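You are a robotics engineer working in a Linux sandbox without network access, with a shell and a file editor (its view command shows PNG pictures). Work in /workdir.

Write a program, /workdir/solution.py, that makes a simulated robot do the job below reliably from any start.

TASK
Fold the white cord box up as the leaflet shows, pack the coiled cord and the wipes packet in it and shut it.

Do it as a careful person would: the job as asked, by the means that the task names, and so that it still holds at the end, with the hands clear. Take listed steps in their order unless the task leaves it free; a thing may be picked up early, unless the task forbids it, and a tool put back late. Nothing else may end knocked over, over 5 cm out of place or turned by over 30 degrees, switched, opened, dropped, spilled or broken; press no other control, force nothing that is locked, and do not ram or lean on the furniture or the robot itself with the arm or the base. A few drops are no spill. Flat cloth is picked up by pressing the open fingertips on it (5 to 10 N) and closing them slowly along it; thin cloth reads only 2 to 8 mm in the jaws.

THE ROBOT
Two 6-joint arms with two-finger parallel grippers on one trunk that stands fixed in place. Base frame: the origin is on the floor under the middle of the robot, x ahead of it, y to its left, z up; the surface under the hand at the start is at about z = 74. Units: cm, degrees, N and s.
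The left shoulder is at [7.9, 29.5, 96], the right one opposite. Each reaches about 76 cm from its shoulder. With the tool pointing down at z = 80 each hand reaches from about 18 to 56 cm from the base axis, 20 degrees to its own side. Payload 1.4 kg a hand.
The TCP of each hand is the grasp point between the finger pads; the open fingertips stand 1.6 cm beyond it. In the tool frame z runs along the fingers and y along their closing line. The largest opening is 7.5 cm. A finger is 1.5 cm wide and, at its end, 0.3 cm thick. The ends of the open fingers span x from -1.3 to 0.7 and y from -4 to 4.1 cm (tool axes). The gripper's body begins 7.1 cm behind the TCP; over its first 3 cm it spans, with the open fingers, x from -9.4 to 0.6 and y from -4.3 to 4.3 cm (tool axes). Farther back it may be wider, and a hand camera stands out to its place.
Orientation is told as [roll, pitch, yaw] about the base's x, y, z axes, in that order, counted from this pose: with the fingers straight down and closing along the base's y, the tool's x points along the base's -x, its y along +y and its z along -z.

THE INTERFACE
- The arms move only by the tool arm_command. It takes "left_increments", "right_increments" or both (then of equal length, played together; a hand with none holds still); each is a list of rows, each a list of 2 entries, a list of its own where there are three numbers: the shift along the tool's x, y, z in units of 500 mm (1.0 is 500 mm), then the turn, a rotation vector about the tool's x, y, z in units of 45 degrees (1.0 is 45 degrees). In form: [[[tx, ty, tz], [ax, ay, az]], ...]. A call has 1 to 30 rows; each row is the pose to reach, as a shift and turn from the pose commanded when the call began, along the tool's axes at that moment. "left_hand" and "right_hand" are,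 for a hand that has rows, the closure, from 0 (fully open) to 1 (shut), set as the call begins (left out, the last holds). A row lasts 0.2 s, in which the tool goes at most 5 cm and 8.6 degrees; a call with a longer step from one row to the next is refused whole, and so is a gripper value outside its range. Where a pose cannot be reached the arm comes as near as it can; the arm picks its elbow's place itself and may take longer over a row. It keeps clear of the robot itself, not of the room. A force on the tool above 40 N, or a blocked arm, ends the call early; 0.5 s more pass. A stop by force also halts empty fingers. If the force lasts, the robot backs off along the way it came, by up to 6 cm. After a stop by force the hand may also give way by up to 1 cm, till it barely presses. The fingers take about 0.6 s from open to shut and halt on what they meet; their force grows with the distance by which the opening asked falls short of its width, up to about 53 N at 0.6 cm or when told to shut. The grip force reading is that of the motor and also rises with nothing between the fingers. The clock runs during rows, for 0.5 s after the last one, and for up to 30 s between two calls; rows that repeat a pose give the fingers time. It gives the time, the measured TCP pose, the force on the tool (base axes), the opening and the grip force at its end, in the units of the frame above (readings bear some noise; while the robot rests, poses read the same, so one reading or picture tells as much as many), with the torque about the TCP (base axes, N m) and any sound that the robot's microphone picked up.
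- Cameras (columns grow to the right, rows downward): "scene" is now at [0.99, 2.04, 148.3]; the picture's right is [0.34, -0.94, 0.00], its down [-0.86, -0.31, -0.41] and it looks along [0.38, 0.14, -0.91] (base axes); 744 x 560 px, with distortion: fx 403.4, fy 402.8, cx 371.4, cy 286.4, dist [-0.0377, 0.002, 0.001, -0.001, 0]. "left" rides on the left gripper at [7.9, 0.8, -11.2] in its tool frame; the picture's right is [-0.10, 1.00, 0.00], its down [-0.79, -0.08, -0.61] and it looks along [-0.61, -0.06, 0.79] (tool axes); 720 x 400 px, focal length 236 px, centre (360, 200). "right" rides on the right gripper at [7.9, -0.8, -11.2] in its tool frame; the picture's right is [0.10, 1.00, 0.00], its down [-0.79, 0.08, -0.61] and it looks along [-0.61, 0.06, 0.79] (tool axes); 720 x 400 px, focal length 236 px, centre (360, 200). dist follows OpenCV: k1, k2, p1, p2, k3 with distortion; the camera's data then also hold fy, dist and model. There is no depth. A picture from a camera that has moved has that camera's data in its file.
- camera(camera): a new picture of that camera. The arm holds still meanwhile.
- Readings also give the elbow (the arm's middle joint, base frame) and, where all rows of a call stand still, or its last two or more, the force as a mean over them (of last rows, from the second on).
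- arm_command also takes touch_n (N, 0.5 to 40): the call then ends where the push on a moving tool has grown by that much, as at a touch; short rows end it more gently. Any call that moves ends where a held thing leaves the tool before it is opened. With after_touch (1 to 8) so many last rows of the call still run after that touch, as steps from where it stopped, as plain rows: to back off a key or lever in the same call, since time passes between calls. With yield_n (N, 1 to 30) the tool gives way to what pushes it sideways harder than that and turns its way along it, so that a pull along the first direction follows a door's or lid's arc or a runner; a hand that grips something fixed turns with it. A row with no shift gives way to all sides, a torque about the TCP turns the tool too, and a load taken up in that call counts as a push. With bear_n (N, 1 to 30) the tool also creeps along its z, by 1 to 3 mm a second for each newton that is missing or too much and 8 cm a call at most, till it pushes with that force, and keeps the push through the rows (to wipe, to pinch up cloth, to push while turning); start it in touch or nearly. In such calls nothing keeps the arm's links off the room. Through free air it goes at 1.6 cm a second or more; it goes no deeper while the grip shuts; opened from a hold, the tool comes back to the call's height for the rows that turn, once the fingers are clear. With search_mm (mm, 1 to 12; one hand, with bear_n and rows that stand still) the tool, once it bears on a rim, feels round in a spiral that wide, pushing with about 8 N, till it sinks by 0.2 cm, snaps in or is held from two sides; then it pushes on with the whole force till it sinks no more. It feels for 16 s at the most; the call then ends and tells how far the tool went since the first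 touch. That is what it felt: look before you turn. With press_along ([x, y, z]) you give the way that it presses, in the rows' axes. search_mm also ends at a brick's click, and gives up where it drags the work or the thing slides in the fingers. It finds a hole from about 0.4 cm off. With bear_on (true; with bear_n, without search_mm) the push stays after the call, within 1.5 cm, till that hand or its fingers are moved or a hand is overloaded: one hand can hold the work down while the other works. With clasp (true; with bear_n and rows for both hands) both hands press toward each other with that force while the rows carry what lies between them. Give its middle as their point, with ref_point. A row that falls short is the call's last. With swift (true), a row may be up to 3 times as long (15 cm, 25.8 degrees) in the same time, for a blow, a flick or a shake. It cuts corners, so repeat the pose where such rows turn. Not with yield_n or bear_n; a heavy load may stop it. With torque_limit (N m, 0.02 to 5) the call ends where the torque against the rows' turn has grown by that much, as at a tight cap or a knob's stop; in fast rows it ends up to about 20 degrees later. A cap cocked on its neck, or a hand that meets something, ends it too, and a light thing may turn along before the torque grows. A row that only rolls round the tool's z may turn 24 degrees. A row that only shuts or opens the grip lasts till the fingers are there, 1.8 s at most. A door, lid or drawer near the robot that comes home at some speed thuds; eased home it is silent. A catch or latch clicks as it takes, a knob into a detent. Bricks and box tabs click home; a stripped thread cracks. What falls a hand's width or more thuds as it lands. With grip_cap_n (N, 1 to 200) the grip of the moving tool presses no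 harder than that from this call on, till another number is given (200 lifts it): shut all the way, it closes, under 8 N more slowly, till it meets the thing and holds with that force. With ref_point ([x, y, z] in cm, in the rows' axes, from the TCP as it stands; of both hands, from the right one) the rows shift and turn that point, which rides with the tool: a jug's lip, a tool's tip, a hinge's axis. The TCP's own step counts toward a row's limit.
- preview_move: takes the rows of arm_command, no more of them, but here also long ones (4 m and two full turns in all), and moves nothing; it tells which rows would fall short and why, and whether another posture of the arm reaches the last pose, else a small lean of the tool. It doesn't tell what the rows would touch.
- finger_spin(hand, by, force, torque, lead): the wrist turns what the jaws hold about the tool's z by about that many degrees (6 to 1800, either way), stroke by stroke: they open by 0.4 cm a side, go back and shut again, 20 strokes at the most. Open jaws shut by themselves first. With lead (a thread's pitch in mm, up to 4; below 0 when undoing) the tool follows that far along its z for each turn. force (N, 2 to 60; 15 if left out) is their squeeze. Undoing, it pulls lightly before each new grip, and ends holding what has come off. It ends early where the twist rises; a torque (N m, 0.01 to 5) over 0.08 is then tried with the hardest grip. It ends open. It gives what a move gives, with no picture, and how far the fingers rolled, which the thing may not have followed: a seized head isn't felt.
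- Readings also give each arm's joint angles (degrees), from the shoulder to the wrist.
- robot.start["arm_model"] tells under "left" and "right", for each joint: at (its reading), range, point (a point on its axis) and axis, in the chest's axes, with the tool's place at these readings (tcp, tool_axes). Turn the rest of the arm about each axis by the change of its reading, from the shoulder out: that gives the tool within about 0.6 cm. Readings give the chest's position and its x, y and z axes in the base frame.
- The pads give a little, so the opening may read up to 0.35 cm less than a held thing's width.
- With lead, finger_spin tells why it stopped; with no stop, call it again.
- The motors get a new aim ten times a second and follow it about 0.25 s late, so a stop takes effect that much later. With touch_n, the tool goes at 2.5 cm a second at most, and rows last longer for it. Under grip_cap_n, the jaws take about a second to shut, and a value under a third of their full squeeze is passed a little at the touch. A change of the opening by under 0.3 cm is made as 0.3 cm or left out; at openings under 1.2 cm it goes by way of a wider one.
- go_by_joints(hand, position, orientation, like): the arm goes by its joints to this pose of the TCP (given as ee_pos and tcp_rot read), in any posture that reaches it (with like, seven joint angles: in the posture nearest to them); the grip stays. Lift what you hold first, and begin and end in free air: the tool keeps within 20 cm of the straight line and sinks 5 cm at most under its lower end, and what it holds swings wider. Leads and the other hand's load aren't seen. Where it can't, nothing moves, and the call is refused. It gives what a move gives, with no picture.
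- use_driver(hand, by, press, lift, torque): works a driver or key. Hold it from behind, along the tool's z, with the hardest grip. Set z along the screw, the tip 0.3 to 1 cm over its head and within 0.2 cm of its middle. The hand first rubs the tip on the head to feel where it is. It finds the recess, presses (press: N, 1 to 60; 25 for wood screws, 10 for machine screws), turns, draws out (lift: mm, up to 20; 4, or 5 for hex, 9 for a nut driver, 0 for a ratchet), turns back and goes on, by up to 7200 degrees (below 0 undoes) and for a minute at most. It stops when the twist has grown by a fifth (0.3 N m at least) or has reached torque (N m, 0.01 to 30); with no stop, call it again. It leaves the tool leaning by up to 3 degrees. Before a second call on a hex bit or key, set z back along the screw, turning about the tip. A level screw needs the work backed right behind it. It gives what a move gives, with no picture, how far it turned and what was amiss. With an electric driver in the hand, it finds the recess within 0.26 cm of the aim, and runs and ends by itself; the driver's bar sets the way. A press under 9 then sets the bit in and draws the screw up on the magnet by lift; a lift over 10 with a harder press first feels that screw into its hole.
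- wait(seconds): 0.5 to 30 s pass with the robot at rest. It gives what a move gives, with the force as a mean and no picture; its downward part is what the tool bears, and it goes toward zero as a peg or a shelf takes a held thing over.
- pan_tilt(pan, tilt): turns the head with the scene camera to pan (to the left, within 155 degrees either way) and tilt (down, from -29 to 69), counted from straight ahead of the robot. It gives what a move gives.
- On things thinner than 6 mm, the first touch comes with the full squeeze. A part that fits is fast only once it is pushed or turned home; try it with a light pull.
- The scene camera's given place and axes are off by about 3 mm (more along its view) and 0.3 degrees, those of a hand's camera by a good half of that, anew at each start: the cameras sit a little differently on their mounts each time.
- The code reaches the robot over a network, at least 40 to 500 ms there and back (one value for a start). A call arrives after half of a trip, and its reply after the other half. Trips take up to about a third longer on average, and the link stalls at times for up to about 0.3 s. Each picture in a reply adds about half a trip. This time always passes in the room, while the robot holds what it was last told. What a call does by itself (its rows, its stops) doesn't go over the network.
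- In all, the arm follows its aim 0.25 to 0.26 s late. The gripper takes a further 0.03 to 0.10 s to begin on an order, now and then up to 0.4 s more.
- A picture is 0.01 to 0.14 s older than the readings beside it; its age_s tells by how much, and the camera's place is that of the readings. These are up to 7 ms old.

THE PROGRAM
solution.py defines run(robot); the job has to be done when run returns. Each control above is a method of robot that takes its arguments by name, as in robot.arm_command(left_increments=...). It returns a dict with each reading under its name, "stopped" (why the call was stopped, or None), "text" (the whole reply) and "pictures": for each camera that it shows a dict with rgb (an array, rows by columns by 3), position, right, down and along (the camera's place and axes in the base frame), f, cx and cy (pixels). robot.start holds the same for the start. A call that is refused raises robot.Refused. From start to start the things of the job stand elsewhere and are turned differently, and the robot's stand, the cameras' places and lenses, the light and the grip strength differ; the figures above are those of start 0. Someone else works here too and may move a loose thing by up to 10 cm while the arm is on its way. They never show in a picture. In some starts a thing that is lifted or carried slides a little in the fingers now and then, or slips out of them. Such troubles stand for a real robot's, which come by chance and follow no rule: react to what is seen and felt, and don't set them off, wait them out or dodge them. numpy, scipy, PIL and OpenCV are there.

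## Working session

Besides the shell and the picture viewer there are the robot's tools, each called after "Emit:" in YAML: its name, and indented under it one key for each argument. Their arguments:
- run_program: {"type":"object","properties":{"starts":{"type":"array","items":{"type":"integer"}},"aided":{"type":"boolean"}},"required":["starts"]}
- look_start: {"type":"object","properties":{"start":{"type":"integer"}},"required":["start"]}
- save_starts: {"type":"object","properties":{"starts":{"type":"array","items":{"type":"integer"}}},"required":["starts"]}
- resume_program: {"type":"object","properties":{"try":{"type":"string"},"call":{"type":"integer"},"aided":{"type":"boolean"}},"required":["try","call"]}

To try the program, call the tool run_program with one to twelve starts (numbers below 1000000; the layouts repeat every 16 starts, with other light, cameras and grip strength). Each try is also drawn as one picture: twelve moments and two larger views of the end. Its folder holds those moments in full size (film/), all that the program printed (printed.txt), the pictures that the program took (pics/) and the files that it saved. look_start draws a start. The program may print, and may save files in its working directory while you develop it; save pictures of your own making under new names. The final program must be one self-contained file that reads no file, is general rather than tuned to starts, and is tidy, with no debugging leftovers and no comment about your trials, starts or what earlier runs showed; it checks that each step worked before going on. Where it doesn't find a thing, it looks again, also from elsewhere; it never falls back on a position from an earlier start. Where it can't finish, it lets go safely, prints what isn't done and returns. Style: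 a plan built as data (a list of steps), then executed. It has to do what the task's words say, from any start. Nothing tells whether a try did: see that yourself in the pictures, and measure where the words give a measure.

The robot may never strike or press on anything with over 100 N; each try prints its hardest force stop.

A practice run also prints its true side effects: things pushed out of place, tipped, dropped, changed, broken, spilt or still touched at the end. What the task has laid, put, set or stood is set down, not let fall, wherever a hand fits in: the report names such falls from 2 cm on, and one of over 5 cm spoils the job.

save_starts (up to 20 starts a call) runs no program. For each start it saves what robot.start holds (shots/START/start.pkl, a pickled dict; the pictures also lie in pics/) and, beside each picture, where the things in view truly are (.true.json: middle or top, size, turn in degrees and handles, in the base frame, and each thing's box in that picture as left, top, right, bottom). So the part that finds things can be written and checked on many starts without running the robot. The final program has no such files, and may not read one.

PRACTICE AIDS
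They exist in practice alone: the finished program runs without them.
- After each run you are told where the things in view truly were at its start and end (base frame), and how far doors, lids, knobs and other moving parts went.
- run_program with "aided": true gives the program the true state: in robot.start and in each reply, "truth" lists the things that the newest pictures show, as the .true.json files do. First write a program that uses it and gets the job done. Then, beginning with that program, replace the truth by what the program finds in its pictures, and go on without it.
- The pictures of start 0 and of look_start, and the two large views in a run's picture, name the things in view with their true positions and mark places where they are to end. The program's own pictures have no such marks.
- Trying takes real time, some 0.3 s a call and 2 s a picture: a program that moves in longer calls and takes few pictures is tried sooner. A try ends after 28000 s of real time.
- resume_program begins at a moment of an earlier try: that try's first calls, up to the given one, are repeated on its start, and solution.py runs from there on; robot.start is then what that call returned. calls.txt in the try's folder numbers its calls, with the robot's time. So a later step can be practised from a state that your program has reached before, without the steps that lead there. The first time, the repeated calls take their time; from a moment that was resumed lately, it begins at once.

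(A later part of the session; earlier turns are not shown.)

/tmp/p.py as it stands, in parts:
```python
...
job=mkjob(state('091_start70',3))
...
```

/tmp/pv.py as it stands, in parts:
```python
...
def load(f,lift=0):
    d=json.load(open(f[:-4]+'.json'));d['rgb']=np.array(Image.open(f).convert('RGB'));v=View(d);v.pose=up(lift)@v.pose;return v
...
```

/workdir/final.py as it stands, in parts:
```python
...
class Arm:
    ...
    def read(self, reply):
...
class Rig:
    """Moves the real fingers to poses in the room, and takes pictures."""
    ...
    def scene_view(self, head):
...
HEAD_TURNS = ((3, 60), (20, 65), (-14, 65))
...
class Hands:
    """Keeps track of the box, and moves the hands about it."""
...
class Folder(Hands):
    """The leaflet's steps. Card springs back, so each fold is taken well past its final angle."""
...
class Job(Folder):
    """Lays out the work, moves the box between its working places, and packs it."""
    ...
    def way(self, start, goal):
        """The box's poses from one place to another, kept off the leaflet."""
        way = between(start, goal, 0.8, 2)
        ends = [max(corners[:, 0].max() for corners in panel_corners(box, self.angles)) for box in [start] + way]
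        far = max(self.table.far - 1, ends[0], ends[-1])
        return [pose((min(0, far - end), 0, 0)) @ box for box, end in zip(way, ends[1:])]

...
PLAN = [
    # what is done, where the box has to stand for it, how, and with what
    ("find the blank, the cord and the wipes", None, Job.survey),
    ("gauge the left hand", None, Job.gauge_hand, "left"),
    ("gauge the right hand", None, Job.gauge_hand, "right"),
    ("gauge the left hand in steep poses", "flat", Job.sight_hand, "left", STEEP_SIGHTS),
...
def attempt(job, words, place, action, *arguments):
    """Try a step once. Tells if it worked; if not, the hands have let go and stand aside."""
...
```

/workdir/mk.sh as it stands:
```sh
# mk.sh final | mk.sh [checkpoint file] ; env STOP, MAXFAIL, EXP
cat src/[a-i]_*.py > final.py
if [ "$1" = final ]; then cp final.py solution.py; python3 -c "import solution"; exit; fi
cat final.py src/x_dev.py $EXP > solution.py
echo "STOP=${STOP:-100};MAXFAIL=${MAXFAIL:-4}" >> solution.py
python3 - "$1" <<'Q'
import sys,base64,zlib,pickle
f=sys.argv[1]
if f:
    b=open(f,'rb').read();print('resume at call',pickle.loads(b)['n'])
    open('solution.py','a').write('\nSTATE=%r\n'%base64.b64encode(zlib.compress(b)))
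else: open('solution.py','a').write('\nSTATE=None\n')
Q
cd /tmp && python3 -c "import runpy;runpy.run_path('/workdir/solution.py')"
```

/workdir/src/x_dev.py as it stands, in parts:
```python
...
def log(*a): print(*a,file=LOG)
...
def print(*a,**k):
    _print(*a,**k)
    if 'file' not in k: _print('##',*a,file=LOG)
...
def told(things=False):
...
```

```bash
cd /workdir && cp final_v3.py solution.py; grep -n "LOC\|====" runs/097_start500002/log.txt | sed -n '/step 7/,$p' | cut -c1-200; sed -n '/==== step 12/,$p' runs/097_start500002/log.txt | cut -c1-190; ls runs/097_start500002
```

```text
188:==== step 7 fold in the right back ear call 216 t 380
189:217 LOC 32.6 -0.9 y3.1 Ls82 Rs78 || Ls83 Rs79 | 32.2 -0.7 74.1 y3.4 t0 C(46.5 42.3 74.8 y-104 t0) W(52.6 -21.7 74.8 y180 t0)
191:219 LOC 32.6 -0.9 y3.1 Ls82 Rs78 || Ls83 Rs79 | 32.2 -0.7 74.1 y3.3 t0 W(52.6 -21.7 74.8 y180 t0)
194:222 LOC 32.6 -0.9 y3.1 Ls82 Rs78 || Ls83 Rs79 | 32.2 -0.7 74.2 y3.3 t0 W(52.6 -21.7 74.8 y180 t0)
210:249 LOC 32.5 -0.9 y3.1 Ls81 Rs75 Rb87 || Ls82 Rs76 | 32.1 -0.7 74.2 y3.1 t0 C(46.5 42.3 74.8 y-104 t0) W(52.6 -21.7 74.8 y180 t0)
211:==== end 7 True Ls82 Rs76 | 32.1 -0.7 74.2 y3.1 t0 C(46.5 42.3 74.8 y-104 t0) W(52.6 -21.7 74.8 y180 t0)
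212:==== step 8 fold in the left back ear call 249 t 450
213:250 LOC 32.5 -0.9 y3.1 Ls81 Rs75 Rb87 || Ls82 Rs76 | 32.1 -0.7 74.2 y3.1 t0 C(46.5 42.3 74.8 y-104 t0) W(52.6 -21.7 74.8 y180 t0)
215:252 LOC 32.5 -0.9 y3.1 Ls82 Rs75 Rb87 || Ls82 Rs76 Rb89 | 32.1 -0.7 74.2 y3.1 t0 C(46.5 42.3 74.8 y-104 t0) W(52.6 -21.7 74.8 y180 t0)
218:255 LOC 32.5 -0.9 y3.1 Ls82 Rs75 Rb87 || Ls82 Rs76 Rb89 | 32.1 -0.7 74.2 y3.1 t0 C(46.5 42.3 74.8 y-104 t0) W(52.6 -21.7 74.8 y180 t0)
234:283 LOC 32.4 -0.9 y3.1 Ls75 Rs75 Lb90 Rb87 || Ls75 Rs76 Rb89 | 32.1 -0.7 74.2 y3.4 t0 C(46.5 42.3 74.8 y-104 t0) W(52.6 -21.7 74.8 y180 t0)
235:==== end 8 True Ls75 Rs76 Rb89 | 32.1 -0.7 74.2 y3.4 t0 C(46.5 42.3 74.8 y-104 t0) W(52.6 -21.7 74.8 y180 t0)
236:==== step 9 fold in the left front ear call 283 t 508
237:284 LOC 32.4 -0.9 y3.1 Ls75 Rs75 Lb90 Rb87 || Ls75 Rs76 Rb89 | 32.1 -0.7 74.2 y3.4 t0 C(46.5 42.3 74.8 y-104 t0) W(52.6 -21.7 74.8 y180 t0)
239:286 LOC 32.4 -0.8 y3.2 Ls75 Rs75 Lb90 Rb88 || Ls75 Rs76 Lb92 Rb89 | 32.1 -0.7 74.2 y3.3 t0 C(46.5 42.3 74.8 y-104 t0)
250:297 LOC 34.0 -0.8 y90.2 Ls71 Rs84 Lb88 Rb85 ||  | 33.4 -0.4 74.2 y0.0 t0 C(46.5 42.3 74.8 y-104 t0) W(52.6 -21.7 74.8 y180 t0)
252:299 LOC 34.0 -0.8 y90.3 Ls70 Rs84 Lb89 Rb85 || Ls75 Rs83 Lb91 Rb89 | 33.4 -0.4 74.2 y90.0 t0 C(46.5 42.3 74.8 y-104 t0) W(52.6 -21.7 74.8 y180 t0)
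255:302 LOC 34.0 -0.8 y90.3 Ls68 Rs84 Lb88 Rb85 || Ls75 Rs83 Lb91 Rb89 | 33.4 -0.4 74.2 y90.0 t0 C(46.5 42.3 74.8 y-104 t0) W(52.6 -21.7 74.8 y180 t0)
270:327 LOC 33.6 -0.8 y89.2 Ls69 Rs82 Lf89 Lb89 Rb86 ||  | 33.1 -0.5 74.2 y0.0 t0 C(46.5 42.3 74.8 y-104 t0) W(52.6 -21.7 74.8 y180 t0)
271:==== end 9 True  | 33.1 -0.5 74.2 y0.0 t0 C(46.5 42.3 74.8 y-104 t0) W(52.6 -21.7 74.8 y180 t0)
272:==== step 10 fold in the right front ear call 327 t 594
273:328 LOC 33.6 -0.8 y89.2 Ls70 Rs82 Lf89 Lb89 Rb86 ||  | 33.1 -0.5 74.2 y0.0 t0 C(46.5 42.3 74.8 y-104 t0) W(52.6 -21.7 74.8 y180 t0)
275:330 LOC 33.6 -0.8 y89.2 Ls71 Rs82 Lf89 Lb89 Rb86 || Ls83 Rs82 Lf86 Lb91 Rb89 | 33.1 -0.5 74.2 y89.2 t0 C(46.5 42.3 74.8 y-104 t0) W(52.6 -21.7 74.8 y180 t0)
278:333 LOC 33.6 -0.8 y89.2 Ls72 Rs82 Lf89 Lb89 Rb86 || Ls83 Rs82 Lf86 Lb91 Rb89 | 33.1 -0.5 74.2 y89.2 t0 C(46.5 42.3 74.8 y-104 t0) W(52.6 -21.7 74.8 y180 t0)
294:360 LOC 33.5 -0.8 y88.8 Ls73 Rs83 Lf89 Rf85 Lb89 Rb85 ||  | 33.0 -0.5 74.2 y0.0 t0 C(46.5 42.3 74.8 y-104 t0) W(52.6 -21.7 74.8 y180 t0)
295:==== end 10 True  | 33.0 -0.5 74.2 y0.0 t0 C(46.5 42.3 74.8 y-104 t0) W(52.6 -21.7 74.8 y180 t0)
296:==== step 11 roll the front wall over the ears till its tabs click call 360 t 651
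297:361 LOC 33.5 -0.8 y88.8 Ls72 Rs83 Lf89 Rf85 Lb89 Rb86 ||  | 33.0 -0.5 74.2 y0.0 t0 C(46.5 42.3 74.8 y-104 t0) W(52.6 -21.7 74.8 y180 t0)
300:364 LOC 33.5 -0.8 y88.8 Ls73 Rs83 Lf89 Rf85 Lb89 Rb85 || Ls83 Rs83 Lf86 Rf83 Lb91 Rb88 | 33.0 -0.5 74.2 y88.8 t0 W(52.6 -21.7 74.8 y180 t0)
312:376 LOC 33.3 -0.1 y87.8 Ls74 Rs82 Lf88 Rf85 Lb88 Rb85 F9 T6 I6 || Ls83 Rs83 Lf86 Rf83 Lb91 Rb88 F9 T5 I4 | 32.9 0.3 74.1 y88.0 t0 W(52.6 -21.7 74.8 y180 t0)
383:==== end 11 True Lf90 F90 T80 | 32.8 -0.2 74.2 y89.1 t0 W(52.6 -21.7 74.8 y180 t0)
384:==== step 12 raise the back wall and the lid call 487 t 824
385:488 LOC 33.2 -0.5 y88.4 Ls89 Rs89 Lf90 Rf90 Lb89 Rb81 F89 T82 I97 || T80 | 32.8 -0.2 74.2 y0.0 t0 C(46.5 42.3 74.8 y-104 t0) W(52.6 -21.7 74.8 y180 t0)
387:490 LOC 33.2 -0.5 y88.3 Ls89 Rs89 Lf90 Rf90 Lb89 Rb82 F89 T82 I97 || Ls89 Rs89 Lf90 Rf90 Lb91 Rb84 F90 T80 I99 | 32.8 -0.2 74.2 y88.6 t0 C(46.5 42.3 74.8 y-104 t0) W(52.6 -21.7 74.8 y180 t0)
398:501 LOC 43.7 -8.1 y97.3 Ls89 Rs89 Lf90 Rf90 Lb89 Rb83 F89 T82 I97 || Ls89 Lf90 F90 T81 I98 | 43.2 -7.8 74.2 y97.2 t0 C(46.5 42.3 74.8 y-104 t0) W(52.6 -21.7 74.8 y180 t0)
400:503 LOC 43.7 -8.1 y97.3 Ls89 Rs89 Lf90 Rf90 Lb88 Rb83 F89 T82 I97 || Ls89 Rs89 Lf90 Rf90 Lb91 Rb84 F90 T81 I98 | 43.2 -7.8 74.2 y97.2 t0 C(46.5 42.3 74.8 y-104 t0) W(52.6 -21.7 74.8 y180 t0)
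403:506 LOC 43.7 -8.1 y97.3 Ls89 Rs89 Lf90 Rf90 Lb88 Rb83 F89 T82 I97 || Ls89 Rs89 Lf90 Rf90 Lb91 Rb84 F90 T81 I98 | 43.2 -7.8 74.1 y97.2 t0 C(46.5 42.3 74.8 y-104 t0) W(52.6 -21.7 74.8 y180 t0)
411:518 LOC 43.7 -8.1 y97.3 Ls89 Rs89 Lf90 Rf90 Lb89 Rb87 F89 T82 I97 || Ls89 Lf90 F90 T81 I98 | 43.2 -7.8 74.1 y97.4 t0 C(46.5 42.3 74.8 y-104 t0) W(52.6 -21.7 74.8 y180 t0)
414:521 LOC 43.7 -8.1 y97.2 Ls89 Rs89 Lf90 Rf90 Lb89 Rb88 F89 T82 I97 || Ls89 Rs89 Lf90 Rf90 Lb91 Rb89 F90 T81 I98 | 43.2 -7.8 74.1 y97.2 t0 C(46.5 42.3 74.8 y-104 t0) W(52.6 -21.7 74.8 y180 t0)
426:533 LOC 43.7 -8.4 y97.7 Ls89 Rs89 Lf90 Rf90 Lb88 Rb87 F89 T82 I97 B6 D4 || Ls89 Rs89 Lf90 Rf90 Lb91 Rb89 F90 T81 I98 B6 D5 | 43.2 -8.1 74.1 y97.5 t0 C(46.5 42.3 74.8 y-104 t0) W(52.6 -21.7 74.8 y1
434:546 LOC 43.6 -8.3 y97.6 Ls89 Rs89 Lf90 Rf90 Lb89 Rb88 F89 T82 I97 B46 D1 || Ls89 Lf90 F90 T81 I98 | 43.2 -8.1 74.1 y97.5 t0 C(46.5 42.3 74.8 y-104 t0) W(52.6 -21.7 74.8 y180 t0)
435:==== end 12 True Ls89 Lf90 F90 T81 I98 | 43.2 -8.1 74.1 y97.5 t0 C(46.5 42.3 74.8 y-104 t0) W(52.6 -21.7 74.8 y180 t0)
436:==== step 13 fold the lid's right wing call 546 t 965
==== step 12 raise the back wall and the lid call 487 t 824
488 LOC 33.2 -0.5 y88.4 Ls89 Rs89 Lf90 Rf90 Lb89 Rb81 F89 T82 I97 || T80 | 32.8 -0.2 74.2 y0.0 t0 C(46.5 42.3 74.8 y-104 t0) W(52.6 -21.7 74.8 y180 t0)
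489 slide_box:1568>take_wall>approach:1023  r(-0.1 6.1 7.8) e(-0.1 0.2 -0.2) p(0 0 0) w4.02 | Ls89 Rs89 Lf90 Rf90 Lb91 Rb84 F90 T80 I99 | 32.8 -0.2 74.2 y88.6 t0
490 LOC 33.2 -0.5 y88.3 Ls89 Rs89 Lf90 Rf90 Lb89 Rb82 F89 T82 I97 || Ls89 Rs89 Lf90 Rf90 Lb91 Rb84 F90 T80 I99 | 32.8 -0.2 74.2 y88.6 t0 C(46.5 42.3 74.8 y-104 t0) W(52.6 -21.7 74.8 y180 t0)
491 arrange:1515>slide_box>take_wall:1049  r(-0.4 6.2 1.9) e(-0.4 0.3 -0.1) p(0 0 0) w4.02 | Ls89 Rs89 Lf90 Rf90 Lb91 Rb84 F90 T80 I99 | 32.8 -0.2 74.2 y88.6 t0
492 arrange:1515>slide_box>take_wall:1050  r(0.4 5.7 1.8) e(0.4 -0.2 -0.2) p(0 0 0) w4.02 | Ls89 Rs89 Lf90 Rf90 Lb91 Rb84 F90 T80 I99 | 32.8 -0.2 74.2 y88.6 t0
493 arrange:1515>slide_box>take_wall:1050  r(-0.1 6.0 1.9) e(-0.1 0.0 -0.1) p(0 0 0) w4.02 | Ls89 Rs89 Lf90 Rf90 Lb91 Rb84 F90 T80 I99 | 32.8 -0.2 74.2 y88.6 t0
494 arrange:1515>slide_box>take_wall:1051  r(-0.3 6.0 2.0) e(-0.3 0.1 0.0) p(0 0 0) w0.89 | Ls89 Rs89 Lf90 Rf90 Lb91 Rb84 F90 T81 I100 | 32.8 -0.5 74.2 y88.6 t0
495 arrange:1515>slide_box>take_wall:1051  r(-0.3 6.0 2.0) e(-0.3 0.1 0.0) p(0 0 0) w0.89 | Ls89 Rs89 Lf90 Rf90 Lb91 Rb84 F90 T81 I100 | 32.8 -0.5 74.2 y88.6 t0
496 arrange:1515>slide_box:1569  r(11.4 13.1 2.2) e(0.0 0.1 -0.1) p(0 0 0) w0.89 | Ls89 Rs89 Lf90 Rf90 Lb91 Rb84 F90 T81 I100 | 43.4 -7.8 74.4 y96.6 t1
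497 arrange:1515>slide_box:1570  r(11.3 13.2 2.1) e(-0.1 0.1 0.1) p(0 0 0) w0.89 | Ls89 Rs89 Lf90 Rf90 Lb91 Rb84 F90 T81 I100 | 43.2 -7.8 74.2 y97.2 t0
498 arrange:1515>slide_box:1571  r(11.5 13.1 2.0) e(0.1 0.1 -0.0) p(0 0 0) w3.51 | Ls89 Rs89 Lf90 Rf90 Lb91 Rb84 F90 T81 I98 | 43.2 -7.8 74.2 y97.2 t0
499 aside:1017>rise>retreat:992  r(0.6 5.9 8.0) e(0.6 -0.1 -0.0) p(0 0 0) w3.51 | Ls89 Rs89 Lf90 Rf90 Lb91 Rb84 F90 T81 I98 | 43.2 -7.8 74.2 y97.2 t0
500 arrange:1516>aside:1019  r(-16.3 25.2 24.4) e(0.4 0.0 0.0) p(0 0 0) w3.51 | Ls89 Lf90 Rf90 F90 T81 I98 | 43.2 -7.8 74.2 y97.2 t0
501 LOC 43.7 -8.1 y97.3 Ls89 Rs89 Lf90 Rf90 Lb89 Rb83 F89 T82 I97 || Ls89 Lf90 F90 T81 I98 | 43.2 -7.8 74.2 y97.2 t0 C(46.5 42.3 74.8 y-104 t0) W(52.6 -21.7 74.8 y180 t0)
502 push_ear_in:1265>hold>approach:1023  r(-1.8 -0.6 7.6) e(-0.3 0.2 -0.4) p(0 0 0) w0.00 | Ls89 Rs89 Lf90 Rf90 Lb91 Rb84 F90 T81 I98 | 43.2 -7.8 74.2 y97.2 t0
503 LOC 43.7 -8.1 y97.3 Ls89 Rs89 Lf90 Rf90 Lb88 Rb83 F89 T82 I97 || Ls89 Rs89 Lf90 Rf90 Lb91 Rb84 F90 T81 I98 | 43.2 -7.8 74.2 y97.2 t0 C(46.5 42.3 74.8 y-104 t0) W(52.6 -21.7 74.8 y180 t0)
504 hold:1032>hold_at_once>bear_down:1042  r(-1.9 -0.9 1.9) e(-0.4 -0.1 -0.1) p(0 0 0) w0.00 | Ls89 Rs89 Lf90 Rf90 Lb91 Rb84 F90 T81 I98 | 43.2 -7.8 74.2 y97.2 t0
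505 hold:1032>hold_at_once>bear_down:1043  r(-1.6 -0.7 0.0) e(-0.1 0.1 -0.3) p(0 0 -20) w0.00 | Ls89 Rs89 Lf90 Rf90 Lb91 Rb84 F90 T81 I98 | 43.2 -7.8 74.1 y97.2 t0
506 LOC 43.7 -8.1 y97.3 Ls89 Rs89 Lf90 Rf90 Lb88 Rb83 F89 T82 I97 || Ls89 Rs89 Lf90 Rf90 Lb91 Rb84 F90 T81 I98 | 43.2 -7.8 74.1 y97.2 t0 C(46.5 42.3 74.8 y-104 t0) W(52.6 -21.7 74.8 y180 t0)
508 raise_lid:1278>push_ear_in:1266  l(3.5 9.3 1.7) e(-0.5 0.3 -0.3) p(0 0 0) w0.00 | Ls89 Rs89 Lf90 Rf90 Lb91 Rb84 F90 T81 I98 | 43.2 -7.8 74.1 y97.2 t0
510 raise_lid:1278>push_ear_in:1267  l(3.8 3.3 2.1) e(-0.2 -0.0 0.1) p(0 0 0) w0.00 | Ls89 Rs89 Lf90 Rf90 Lb91 Rb121 F90 T81 I98 | 43.2 -7.8 74.1 y97.3 t0
512 raise_lid:1278>push_ear_in:1268  l(3.9 8.2 1.5) e(-0.1 0.2 -0.5) p(0 0 0) w0.00 | Ls89 Rs89 Lf90 Rf90 Lb91 Rb89 F90 T81 I98 | 43.2 -7.8 74.1 y97.3 t0
514 aside:1017>rise>retreat:992  l(4.5 7.8 8.0) e(0.5 -0.2 0.0) p(0 0 0) w0.00 | Ls89 Rs89 Lf90 Rf90 Lb91 Rb89 F90 T81 I98 | 43.2 -7.8 74.1 y97.3 t0
515 rise:997>retreat>ease:985  r(-1.6 -1.0 0.4) e(-0.1 -0.2 0.1) p(0 0 0) w0.00 | Ls89 Rs89 Lf90 Rf90 Lb91 Rb89 F90 T81 I98 | 43.2 -7.8 74.1 y97.3 t0
516 aside:1017>rise>retreat:992  r(-1.3 -1.0 7.8) e(0.2 -0.2 -0.2) p(0 0 0) w0.00 | Ls89 Rs89 Lf90 Rf90 Lb91 Rb89 F90 T81 I98 | 43.2 -7.8 74.1 y97.3 t0
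517 raise_lid:1278>push_ear_in>aside:1019  l(-7.9 44.3 24.4) e(0.3 -0.2 0.0) p(0 0 0) w0.00 r(-17.1 25.0 24.5) e(-0.1 0.0 0.1) p(0 0 0) w0.00 | Ls89 Lf90 Rf90 F90 T81 I98 | 43.2 -7.8 74.1 y9
518 LOC 43.7 -8.1 y97.3 Ls89 Rs89 Lf90 Rf90 Lb89 Rb87 F89 T82 I97 || Ls89 Lf90 F90 T81 I98 | 43.2 -7.8 74.1 y97.4 t0 C(46.5 42.3 74.8 y-104 t0) W(52.6 -21.7 74.8 y180 t0)
519 raise_lid:1279  l(-0.4 29.5 1.9) e(-0.4 0.5 -0.6) p(0 0 0) w0.00 | Ls89 Lb91 Rb89 | 43.2 -7.8 74.1 y97.6 t0
520 raise_lid:1281>take_wall>approach:1023  r(-0.5 6.0 7.8) e(-0.5 0.0 -0.2) p(0 0 0) w4.00 | Ls89 Rs89 Lf90 Rf90 Lb91 Rb89 F90 T81 I98 | 43.2 -7.8 74.1 y97.2 t0
521 LOC 43.7 -8.1 y97.2 Ls89 Rs89 Lf90 Rf90 Lb89 Rb88 F89 T82 I97 || Ls89 Rs89 Lf90 Rf90 Lb91 Rb89 F90 T81 I98 | 43.2 -7.8 74.1 y97.2 t0 C(46.5 42.3 74.8 y-104 t0) W(52.6 -21.7 74.8 y180 t0)
522 raise_lid:1281>take_wall:1049  r(-0.2 5.7 1.9) e(-0.2 -0.2 -0.1) p(0 0 0) w4.00 | Ls89 Rs89 Lf90 Rf90 Lb91 Rb89 F90 T81 I98 | 43.2 -7.8 74.1 y97.3 t0
523 raise_lid:1281>take_wall:1050  r(-0.0 6.0 2.0) e(-0.0 0.0 -0.0) p(0 0 0) w4.00 | Ls89 Rs89 Lf90 Rf90 Lb91 Rb89 F90 T81 I98 | 43.2 -7.8 74.1 y97.3 t0
524 raise_lid:1281>take_wall:1051  r(0.2 6.0 2.2) e(0.2 0.0 0.2) p(0 0 0) w0.89 | Ls89 Rs89 Lf90 Rf90 Lb91 Rb89 F90 T81 I99 | 43.2 -7.8 74.2 y97.2 t0
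525 raise_lid:1281>take_wall:1051  r(0.2 6.0 2.2) e(0.2 0.0 0.2) p(0 0 0) w0.89 | Ls89 Rs89 Lf90 Rf90 Lb91 Rb89 F90 T81 I99 | 43.2 -7.8 74.2 y97.3 t0
526 raise_lid:1283  r(0.2 6.3 2.2) e(0.2 0.0 0.2) p(0 0 0) w0.89 | Ls89 Rs89 Lf90 Rf90 Lb91 Rb89 F90 T81 I99 | 43.4 -8.0 75.2 y96.7 t9
527 raise_lid:1284  l(-0.3 24.0 0.9) e(-0.3 -0.0 -0.1) p(0 0 0) w0.00 | Ls89 Rs89 Lf90 Rf90 Lb91 Rb89 F90 T81 I99 | 43.3 -8.0 75.2 y97.2 t10
528 raise_lid:1285  r(0.0 6.0 2.1) e(0.0 -0.0 0.1) p(0 0 0) w0.89 | Ls89 Rs89 Lf90 Rf90 Lb91 F90 T81 I99 D3 | 43.2 -7.9 74.5 y97.5 t3
529 raise_lid:1286  r(0.0 6.0 2.1) e(0.0 -0.0 0.1) p(0 0 0) w3.51 | Ls89 Rs89 Lf90 Rf90 Lb91 F90 T81 I98 D3 | 43.2 -8.0 74.5 y97.5 t4
530 bear_down:1041>rise>retreat:992  r(0.5 5.9 7.9) e(0.5 -0.1 -0.1) p(0 0 0) w3.51 | Ls89 Rs89 Lf90 Rf90 Rb89 F90 T81 I98 D3 | 43.2 -8.0 74.5 y97.3 t4
531 raise_lid:1287>hold_at_once>bear_down:1042  r(-2.0 -0.9 1.9) e(-0.5 0.1 -0.1) p(0 0 0) w0.00 | Ls89 Rs89 Lf90 Rf90 Lb91 Rb89 F90 T81 I98 B2 D2 | 43.2 -8.1 74.5 y97.5 t4
532 raise_lid:1287>hold_at_once>bear_down:1043  r(-1.6 -0.9 0.0) e(-0.1 0.1 -0.3) p(0 0 -20) w0.00 | Ls89 Rs89 Lf90 Rf90 Lb91 Rb89 F90 T81 I98 B6 D5 | 43.2 -8.1 74.1 y97.5 t0
533 LOC 43.7 -8.4 y97.7 Ls89 Rs89 Lf90 Rf90 Lb88 Rb87 F89 T82 I97 B6 D4 || Ls89 Rs89 Lf90 Rf90 Lb91 Rb89 F90 T81 I98 B6 D5 | 43.2 -8.1 74.1 y97.5 t0 C(46.5 42.3 74.8 y-104 t0) W(52.6 -21.7 7
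535 raise_lid:1292  l(0.0 10.0 17.5) e(0.0 5.5 -0.2) p(0 -1 -0) w0.00 | Ls89 Rs89 Lf90 Rf90 Lb91 Rb89 F90 T81 I98 B69 D12 P3 | 43.2 -8.1 74.1 y97.5 t0
537 raise_lid:1292  l(-0.2 4.0 17.9) e(-0.2 -0.5 0.2) p(0 -1 -0) w0.00 | Ls89 Rs89 Lf90 Rf90 Lb91 Rb90 F90 T81 I98 B90 D11 P3 | 43.2 -8.1 74.1 y97.5 t0
540 raise_lid:1294  l(-0.0 20.5 10.3) e(-0.0 0.2 -0.4) p(0 0 0) w0.00 | Ls89 Rs89 Lf90 Rf90 Lb91 Rb89 F90 T81 I98 B46 | 43.2 -8.1 74.1 y97.6 t0
542 raise_lid:1295  l(0.3 26.1 12.0) e(0.3 0.1 -0.0) p(0 0 0) w0.00 | Ls89 Rs89 Lf90 Rf90 Lb91 Rb89 F90 T81 I98 B46 | 43.2 -8.1 74.1 y97.6 t0
543 rise:997>retreat>ease:985  r(-1.4 -1.4 0.3) e(0.0 -0.1 0.0) p(0 0 0) w0.00 | Ls89 Rs89 Lf90 Rf90 Lb91 Rb89 F90 T81 I98 B46 | 43.2 -8.1 74.1 y97.6 t0
544 aside:1017>rise>retreat:992  r(-1.0 -1.5 7.8) e(0.4 -0.2 -0.2) p(0 0 0) w0.00 | Ls89 Rs89 Lf90 Rf90 Lb91 Rb89 F90 T81 I98 B46 | 43.2 -8.1 74.1 y97.6 t0
545 raise_lid:1296>confirm>aside:1019  l(-7.6 44.9 24.7) e(0.1 -0.0 0.3) p(0 0 0) w0.00 r(-16.6 24.5 24.4) e(0.5 -0.0 0.0) p(0 0 0) w0.00 | Ls89 Lf90 F90 T81 I98 | 43.2 -8.1 74.1 y97.5 t0
546 LOC 43.6 -8.3 y97.6 Ls89 Rs89 Lf90 Rf90 Lb89 Rb88 F89 T82 I97 B46 D1 || Ls89 Lf90 F90 T81 I98 | 43.2 -8.1 74.1 y97.5 t0 C(46.5 42.3 74.8 y-104 t0) W(52.6 -21.7 74.8 y180 t0)
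==== end 12 True Ls89 Lf90 F90 T81 I98 | 43.2 -8.1 74.1 y97.5 t0 C(46.5 42.3 74.8 y-104 t0) W(52.6 -21.7 74.8 y180 t0)
==== step 13 fold the lid's right wing call 546 t 965
## calls 546 Ls89 Lf90 F90 T81 I98 | 43.2 -8.1 74.1 y97.5 t0 C(46.5 42.3 74.8 y-104 t0) W(52.6 -21.7 74.8 y180 t0) [(482, 'click, click')]
calls.txt
ck_01.pkl
ck_02.pkl
ck_03.pkl
ck_04.pkl
ck_05.pkl
ck_06.pkl
ck_07.pkl
ck_08.pkl
ck_09.pkl
ck_10.pkl
ck_11.pkl
ck_12.pkl
ck_13.pkl
film
film.png
log.txt
pics
printed.txt
solution.py
```

```bash
cd /workdir && python3 - <<'E'
import glob,re
for f in sorted(glob.glob('runs/*/log.txt')):
    t=open(f).read()
    m=re.search(r'==== step \d+ raise the back wall.*?(?:==== end \d+ (\w+)|\Z)',t,re.S)
    if not m or f<'runs/060': continue
    s=m.group(0)
    locs=[l for l in s.split('\n') if ' LOC ' in l]
    pre=s.split('push_ear_in')[0].split('raise_lid')[0]
    L=[l for l in pre.split('\n') if ' LOC ' in l]
    if not L: continue
    seen=re.findall(r'Lb(\d+) Rb(\d+)',L[-1].split('||')[0])
    tr=re.findall(r'\|.*Lb(\d+) Rb(\d+)',pre)
    print(f[5:-8],'seen',seen,'true',tr[-1:] ,'pushed' if 'push_ear_in' in s else '',m.group(1))
E
cat > /tmp/exp1.py <<'E'
def exp(job,first):
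    Job.push_ear_in=lambda self,wall: None
    _go=Hands.go
    def go(self,side,*way,**o):
        if len(way)>15:
            for k in range(0,len(way),3): _go(self,side,*way[k:k+3],**o)
        else: _go(self,side,*way,**o)
    Hands.go=go
    attempt(job,*PLAN[12])
    del Job.push_ear_in
    attempt(job,*PLAN[12])
E
EXP=/tmp/exp1.py STOP=13 MAXFAIL=3 bash mk.sh runs/097_start500002/ck_12.pkl
```

```text
064_start0 seen [('89', '86')] true [('91', '88')]  True
064_start6 seen [('89', '80')] true [('90', '83')]  True
064_start9 seen [('86', '86')] true [('88', '88')]  True
066_start1 seen [('88', '82')] true [('91', '87')]  True
066_start10 seen [('86', '85')] true [('88', '88')]  True
066_start11 seen [('88', '85')] true [('90', '88')]  True
066_start12 seen [('89', '84')] true [('91', '86')]  True
066_start13 seen [('89', '84')] true [('91', '88')]  True
066_start15 seen [('89', '79')] true [('91', '80')]  True
066_start3 seen [('89', '86')] true [('91', '90')]  True
066_start8 seen [('88', '79')] true [('90', '81')]  True
073_start16 seen [('88', '75')] true [('91', '80')]  True
073_start17 seen [('89', '85')] true [('91', '88')]  True
073_start20 seen [('89', '76')] true [('91', '78')]  False
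073_start21 seen [('88', '86')] true [('90', '88')]  True
073_start22 seen [('88', '85')] true [('91', '88')]  True
073_start23 seen [('87', '83')] true [('90', '86')]  True
073_start25 seen [('87', '83')] true [('90', '86')]  True
073_start27 seen [('89', '79')] true [('91', '81')]  True
073_start28 seen [('88', '86')] true [('90', '88')]  True
073_start31 seen [('87', '84')] true [('91', '86')]  True
073_start46 seen [('88', '79')] true [('91', '81')]  True
075_start20 seen [('88', '75')] true [('91', '78')] pushed False
076_start20 seen [('88', '76')] true [('91', '78')] pushed True
078_start32 seen [('88', '90')] true [('91', '91')]  True
078_start33 seen [('87', '88')] true [('89', '91')]  True
078_start34 seen [('88', '85')] true [('90', '86')]  True
078_start35 seen [('88', '87')] true [('91', '89')]  True
078_start36 seen [('89', '88')] true [('91', '90')]  True
078_start37 seen [('85', '88')] true []  False
078_start38 seen [('88', '87')] true [('91', '90')]  True
078_start39 seen [('89', '87')] true [('91', '90')]  True
078_start40 seen [('85', '89')] true [('88', '91')]  True
078_start41 seen [('88', '89')] true [('91', '91')]  False
078_start43 seen [('88', '85')] true [('90', '88')]  True
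086_start44 seen [('89', '87')] true [('91', '89')]  True
086_start45 seen [('89', '80')] true [('90', '82')] pushed True
086_start47 seen [('88', '85')] true [('90', '86')]  True
086_start48 seen [('88', '88')] true [('91', '89')]  True
086_start49 seen [('89', '89')] true [('91', '91')]  True
086_start51 seen [('89', '89')] true [('91', '91')]  True
086_start53 seen [('89', '87')] true [('91', '90')]  True
086_start56 seen [('88', '89')] true [('90', '91')]  True
086_start58 seen [('90', '86')] true [('91', '88')]  True
087_start50 seen [('90', '69')] true [('91', '71')] pushed True
088_start54 seen [('89', '87')] true [('91', '89')]  True
088_start55 seen [('90', '86')] true [('91', '88')]  True
088_start57 seen [('88', '89')] true [('90', '91')]  True
088_start59 seen [('88', '86')] true [('91', '89')]  True
088_start60 seen [('89', '87')] true [('91', '89')]  True
088_start61 seen [('89', '88')] true [('91', '89')]  True
088_start62 seen [('89', '86')] true [('91', '88')]  True
088_start63 seen [('90', '86')] true [('92', '87')]  True
088_start64 seen [('89', '88')] true [('91', '89')]  True
088_start65 seen [('90', '90')] true [('92', '92')]  True
088_start66 seen [('90', '88')] true [('92', '90')]  True
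088_start67 seen [('90', '90')] true [('92', '91')]  True
091_start54 seen [('89', '87')] true [('91', '89')]  True
091_start55 seen [('90', '88')] true [('91', '90')]  True
091_start61 seen [('88', '84')] true [('90', '86')]  True
091_start68 seen [('90', '88')] true [('92', '90')]  True
091_start69 seen [('88', '87')] true [('90', '90')]  True
091_start70 seen [('88', '85')] true [('90', '86')]  True
091_start71 seen [('88', '86')] true [('91', '88')]  True
091_start72 seen [('89', '90')] true [('91', '91')]  True
091_start73 seen [('88', '86')] true [('90', '87')]  True
091_start74 seen [('86', '74')] true [('88', '76')] pushed True
091_start75 seen [('88', '87')] true [('90', '88')]  True
091_start76 seen [('90', '87')] true [('92', '89')]  True
097_start500002 seen [('89', '83')] true [('91', '84')] pushed True
resume at call 487
```

Emit:
resume_program:
  try: "097_start500002"
  call: 487
  aided: true

```text
start 500002: the program ran to its end; ended at 850 s after 86 calls; force stops 0; side effects: none; picture: runs/098_start500002/film.png
truly, at the start (base frame, cm): white cord box middle [28.9, -1.9, 74.1], turned -56.0 degrees; coiled cord middle [34.3, 25.5, 74.8], turned -40.0 degrees; white cord box inside top [29.0, -1.8, 74.3], turned -56.0 degrees; wipes packet middle [48.9, -13.4, 74.8], turned -96.0 degrees; white cord box left back ear middle [30.1, 11.8, 74.1], turned to 0.0 degrees (shut 90.0, open 0.0); white cord box left lid wing middle [37.7, 15.6, 74.1], turned to 0.0 degrees (shut 90.0, open 0.0); orange patch cord middle [29.3, -41.0, 74.2]; blue patch cord middle [28.9, -50.4, 74.2]; white cord box left side middle [22.9, 7.1, 74.1], turned to 0.0 degrees (shut 90.0, open 0.0); white cord box back wall middle [36.1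, 2.9, 74.1], turned to -0.0 degrees (shut 90.0, open 0.0); white cord box lid middle [42.8, 7.4, 74.1], turned to -0.0 degrees (shut 90.0, open 0.0); blue plug middle [42.5, -48.0, 74.5], turned -90.0 degrees; orange plug middle [42.9, -43.4, 74.5], turned -90.0 degrees; orange plug middle [42.9, -38.6, 74.5], turned -90.0 degrees; blue plug middle [42.5, -52.8, 74.5], turned -90.0 degrees; white cord box lid flap middle [49.2, 11.6, 74.1], turned to 0.0 degrees (shut 90.0, open 0.0)
truly, at the end (base frame, cm): white cord box middle [43.1, -8.0, 74.1], turned 8.0 degrees; coiled cord middle [46.5, 42.3, 74.8], turned -104.0 degrees; white cord box inside top [43.1, -7.9, 74.3], turned 8.0 degrees; wipes packet middle [52.6, -21.7, 74.8], turned 180.0 degrees; orange patch cord middle [29.3, -41.0, 74.2]; orange plug middle [42.9, -38.6, 74.5], turned -90.0 degrees; blue patch cord middle [28.9, -50.4, 74.2]; orange plug middle [42.9, -43.4, 74.5], turned -90.0 degrees; white cord box lid flap middle [40.7, 10.3, 87.5], turned to 1.4 degrees (shut 90.0, open 0.0); blue plug middle [42.5, -48.0, 74.5], turned -90.0 degrees; white cord box wall top middle [43.9, -13.9, 78.9], turned to 81.2 degrees (shut 90.0, open 0.0); blue plug middle [42.5, -52.8, 74.5], turned -90.0 degrees; white cord box front wall middle [44.0, -14.3, 76.5], turned to 89.4 degrees (shut 90.0, open 0.0); white cord box inner wall middle [43.9, -13.6, 76.6], turned to 97.8 degrees (shut 90.0, open 0.0); white cord box left side middle [34.8, -9.2, 76.5], turned to 88.8 degrees (shut 90.0, open 0.0); white cord box left lid wing middle [31.7, 4.1, 82.0], turned to 0.5 degrees (shut 90.0, open 0.0)
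truly, parts that move: white cord box left back ear turns from 90 (shut) to 0 (open) degrees: 0 at the start, -9.6 to 162.6 on the way, 90.6 at the end; white cord box left lid wing turns from 90 (shut) to 0 (open) degrees: 0 at the start, 0 to 0.7 on the way, 0.5 at the end; white cord box left side turns from 90 (shut) to 0 (open) degrees: 0 at the start, -0.2 to 139.1 on the way, 88.8 at the end; white cord box back wall turns from 90 (shut) to 0 (open) degrees: -0 at the start, -10.4 to 90.5 on the way, 46.6 at the end; white cord box lid turns from 90 (shut) to 0 (open) degrees: -0 at the start, -0.4 to 14.3 on the way, 0.7 at the end; white cord box lid flap turns from 90 (shut) to 0 (open) degrees: 0 at the start, 0 to 3.7 on the way, 1.4 at the end; white cord box right front ear turns from 90 (shut) to 0 (open) degrees: -0 at the start, -8.7 to 157.5 on the way, 89.6 at the end; white cord box right side turns from 90 (shut) to 0 (open) degrees: -0 at the start, -0 to 138.7 on the way, 88.8 at the end
calls 573 Ls89 F89 T81 I98 | 43.1 -8.0 74.1 y98.2 t0 C(46.5 42.3 74.8 y-104 t0) W(52.6 -21.7 74.8 y180 t0) None
```

```bash
cd /workdir && python3 - <<'E'
import pickle
st=pickle.load(open('runs/097_start500002/ck_13.pkl','rb'))
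print(st['job']['angles'],st['job']['locked'],{k:v for k,v in st['rig'].items() if k!='target'})
for k in ('back wall','lid'): st['job']['angles'].pop(k,None)
for k in ('left back ear','right back ear'): st['job']['locked'].pop(k,None)
st['n']=521;st['index']=12
pickle.dump(st,open('ck_096.pkl','wb'))
E
cat > /tmp/exp1.py <<'E'
def exp(job,first):
    keep=Folder.push_ear_in
    Folder.push_ear_in=lambda self,wall: None
    _wait=Rig.wait
    def wait(self,s):
        self.scene_view(HEAD_TURNS[0]);log('WAIT',told());_wait(self,s)
    Rig.wait=wait
    attempt(job,*PLAN[12])
    Folder.push_ear_in=keep
    if job.angles.get('back wall',0)<30: attempt(job,*PLAN[12])
E
EXP=/tmp/exp1.py STOP=13 MAXFAIL=3 bash mk.sh ck_096.pkl; sed -n 505,524p runs/096_start500002/calls.txt | tr '\n' ';'
```

```text
{'right side': 89, 'left side': 89, 'right back ear': np.float64(87.91052320466274), 'left back ear': np.float64(89.15170376482286), 'left front ear': 90, 'right front ear': 90, 'front wall': 89, 'wall top': 82, 'inner wall': 97, 'back wall': np.float64(46.40604061773007), 'lid': np.float64(1.0472278381505595)} {'left side': 89, 'right side': 89, 'front wall': 89, 'wall top': 82, 'inner wall': 97, 'left front ear': 90, 'right front ear': 90, 'left back ear': 90, 'right back ear': 90} {'head': (3, 60), 'camera_lift': np.float64(-0.47452236190233055), 'clicks': 2, 'berth': 1.0, 'carrying': False, 'holder': 'right'}
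resume at call 521
505 709.8 s arm_command;506 711.2 s arm_command;507 713.6 s arm_command;508 713.8 s camera;509 716.5 s arm_command;510 716.6 s camera;511 718.0 s arm_command;512 719.0 s arm_command;513 720.0 s arm_command;514 723.5 s arm_command;515 724.9 s arm_command;516 729.0 s arm_command;517 729.9 s arm_command;518 731.5 s arm_command;519 732.8 s arm_command;520 735.1 s arm_command;521 735.2 s camera;522 739.0 s arm_command;523 741.4 s arm_command;524 741.6 s camera;
```

Emit:
resume_program:
  try: "096_start500002"
  call: 521
  aided: true

```text
start 500002: the program ran to its end; ended at 902 s after 89 calls; force stops 0; side effects: none; picture: runs/099_start500002/film.png
truly, at the start (base frame, cm): white cord box middle [28.9, -1.9, 74.1], turned -56.0 degrees; coiled cord middle [34.3, 25.5, 74.8], turned -40.0 degrees; white cord box inside top [29.0, -1.8, 74.3], turned -56.0 degrees; wipes packet middle [48.9, -13.4, 74.8], turned -96.0 degrees; white cord box left back ear middle [30.1, 11.8, 74.1], turned to 0.0 degrees (shut 90.0, open 0.0); white cord box left lid wing middle [37.7, 15.6, 74.1], turned to 0.0 degrees (shut 90.0, open 0.0); orange patch cord middle [29.3, -41.0, 74.2]; blue patch cord middle [28.9, -50.4, 74.2]; white cord box left side middle [22.9, 7.1, 74.1], turned to 0.0 degrees (shut 90.0, open 0.0); white cord box back wall middle [36.1, 2.9, 74.1], turned to -0.0 degrees (shut 90.0, open 0.0); white cord box lid middle [42.8, 7.4, 74.1], turned to -0.0 degrees (shut 90.0, open 0.0); blue plug middle [42.5, -48.0, 74.5], turned -90.0 degrees; orange plug middle [42.9, -43.4, 74.5], turned -90.0 degrees; orange plug middle [42.9, -38.6, 74.5], turned -90.0 degrees; blue plug middle [42.5, -52.8, 74.5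], turned -90.0 degrees; white cord box lid flap middle [49.2, 11.6, 74.1], turned to 0.0 degrees (shut 90.0, open 0.0)
truly, at the end (base frame, cm): white cord box middle [43.7, -7.8, 74.1], turned 8.0 degrees; coiled cord middle [46.6, 42.1, 74.8], turned -104.0 degrees; white cord box inside top [43.7, -7.6, 74.3], turned 8.0 degrees; wipes packet middle [52.4, -21.8, 74.8], turned 180.0 degrees; orange patch cord middle [29.3, -41.0, 74.2]; orange plug middle [42.9, -38.6, 74.5], turned -90.0 degrees; blue patch cord middle [28.9, -50.4, 74.2]; orange plug middle [42.9, -43.4, 74.5], turned -90.0 degrees; white cord box lid flap middle [40.6, 14.6, 80.9], turned to 1.3 degrees (shut 90.0, open 0.0); blue plug middle [42.5, -48.0, 74.5], turned -90.0 degrees; white cord box wall top middle [44.5, -13.7, 78.9], turned to 80.2 degrees (shut 90.0, open 0.0); blue plug middle [42.5, -52.8, 74.5], turned -90.0 degrees; white cord box front wall middle [44.5, -14.0, 76.5], turned to 89.5 degrees (shut 90.0, open 0.0); white cord box inner wall middle [44.4, -13.3, 76.6], turned to 98.8 degrees (shut 90.0, open 0.0); white cord box left side middle [35.3, -8.9, 76.5], turned to 88.7 degrees (shut 90.0, open 0.0); white cord box left lid wing middle [31.9, 6.9, 77.2], turned to 0.5 degrees (shut 90.0, open 0.0)
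truly, parts that move: white cord box left back ear turns from 90 (shut) to 0 (open) degrees: 0 at the start, -9.7 to 162.5 on the way, 90.4 at the end; white cord box left lid wing turns from 90 (shut) to 0 (open) degrees: 0 at the start, 0 to 0.7 on the way, 0.5 at the end; white cord box left side turns from 90 (shut) to 0 (open) degrees: 0 at the start, -0.2 to 139.2 on the way, 88.7 at the end; white cord box back wall turns from 90 (shut) to 0 (open) degrees: -0 at the start, -12.1 to 11.7 on the way, 0 at the end; white cord box lid turns from 90 (shut) to 0 (open) degrees: -0 at the start, -0.7 to 29.9 on the way, 29.9 at the end; white cord box lid flap turns from 90 (shut) to 0 (open) degrees: 0 at the start, 0 to 1.3 on the way, 1.3 at the end; white cord box right front ear turns from 90 (shut) to 0 (open) degrees: -0 at the start, -8 to 157.3 on the way, 89.6 at the end; white cord box right side turns from 90 (shut) to 0 (open) degrees: -0 at the start, -0 to 138.3 on the way, 88.7 at the end
Could not raise the back wall and the lid: the back wall rests at -3 degrees.
  at call 558 Ls89 F90 T80 I99 | 43.7 -7.9 74.1 y97.4 t0
Could not raise the back wall and the lid: the back wall rests at -3 degrees.
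  at call 610 Ls89 F90 T80 I99 | 43.7 -7.8 74.1 y97.4 t0
calls 610 Ls89 F90 T80 I99 | 43.7 -7.8 74.1 y97.4 t0 C(46.6 42.1 74.8 y-104 t0) W(52.4 -21.8 74.8 y180 t0) None
```

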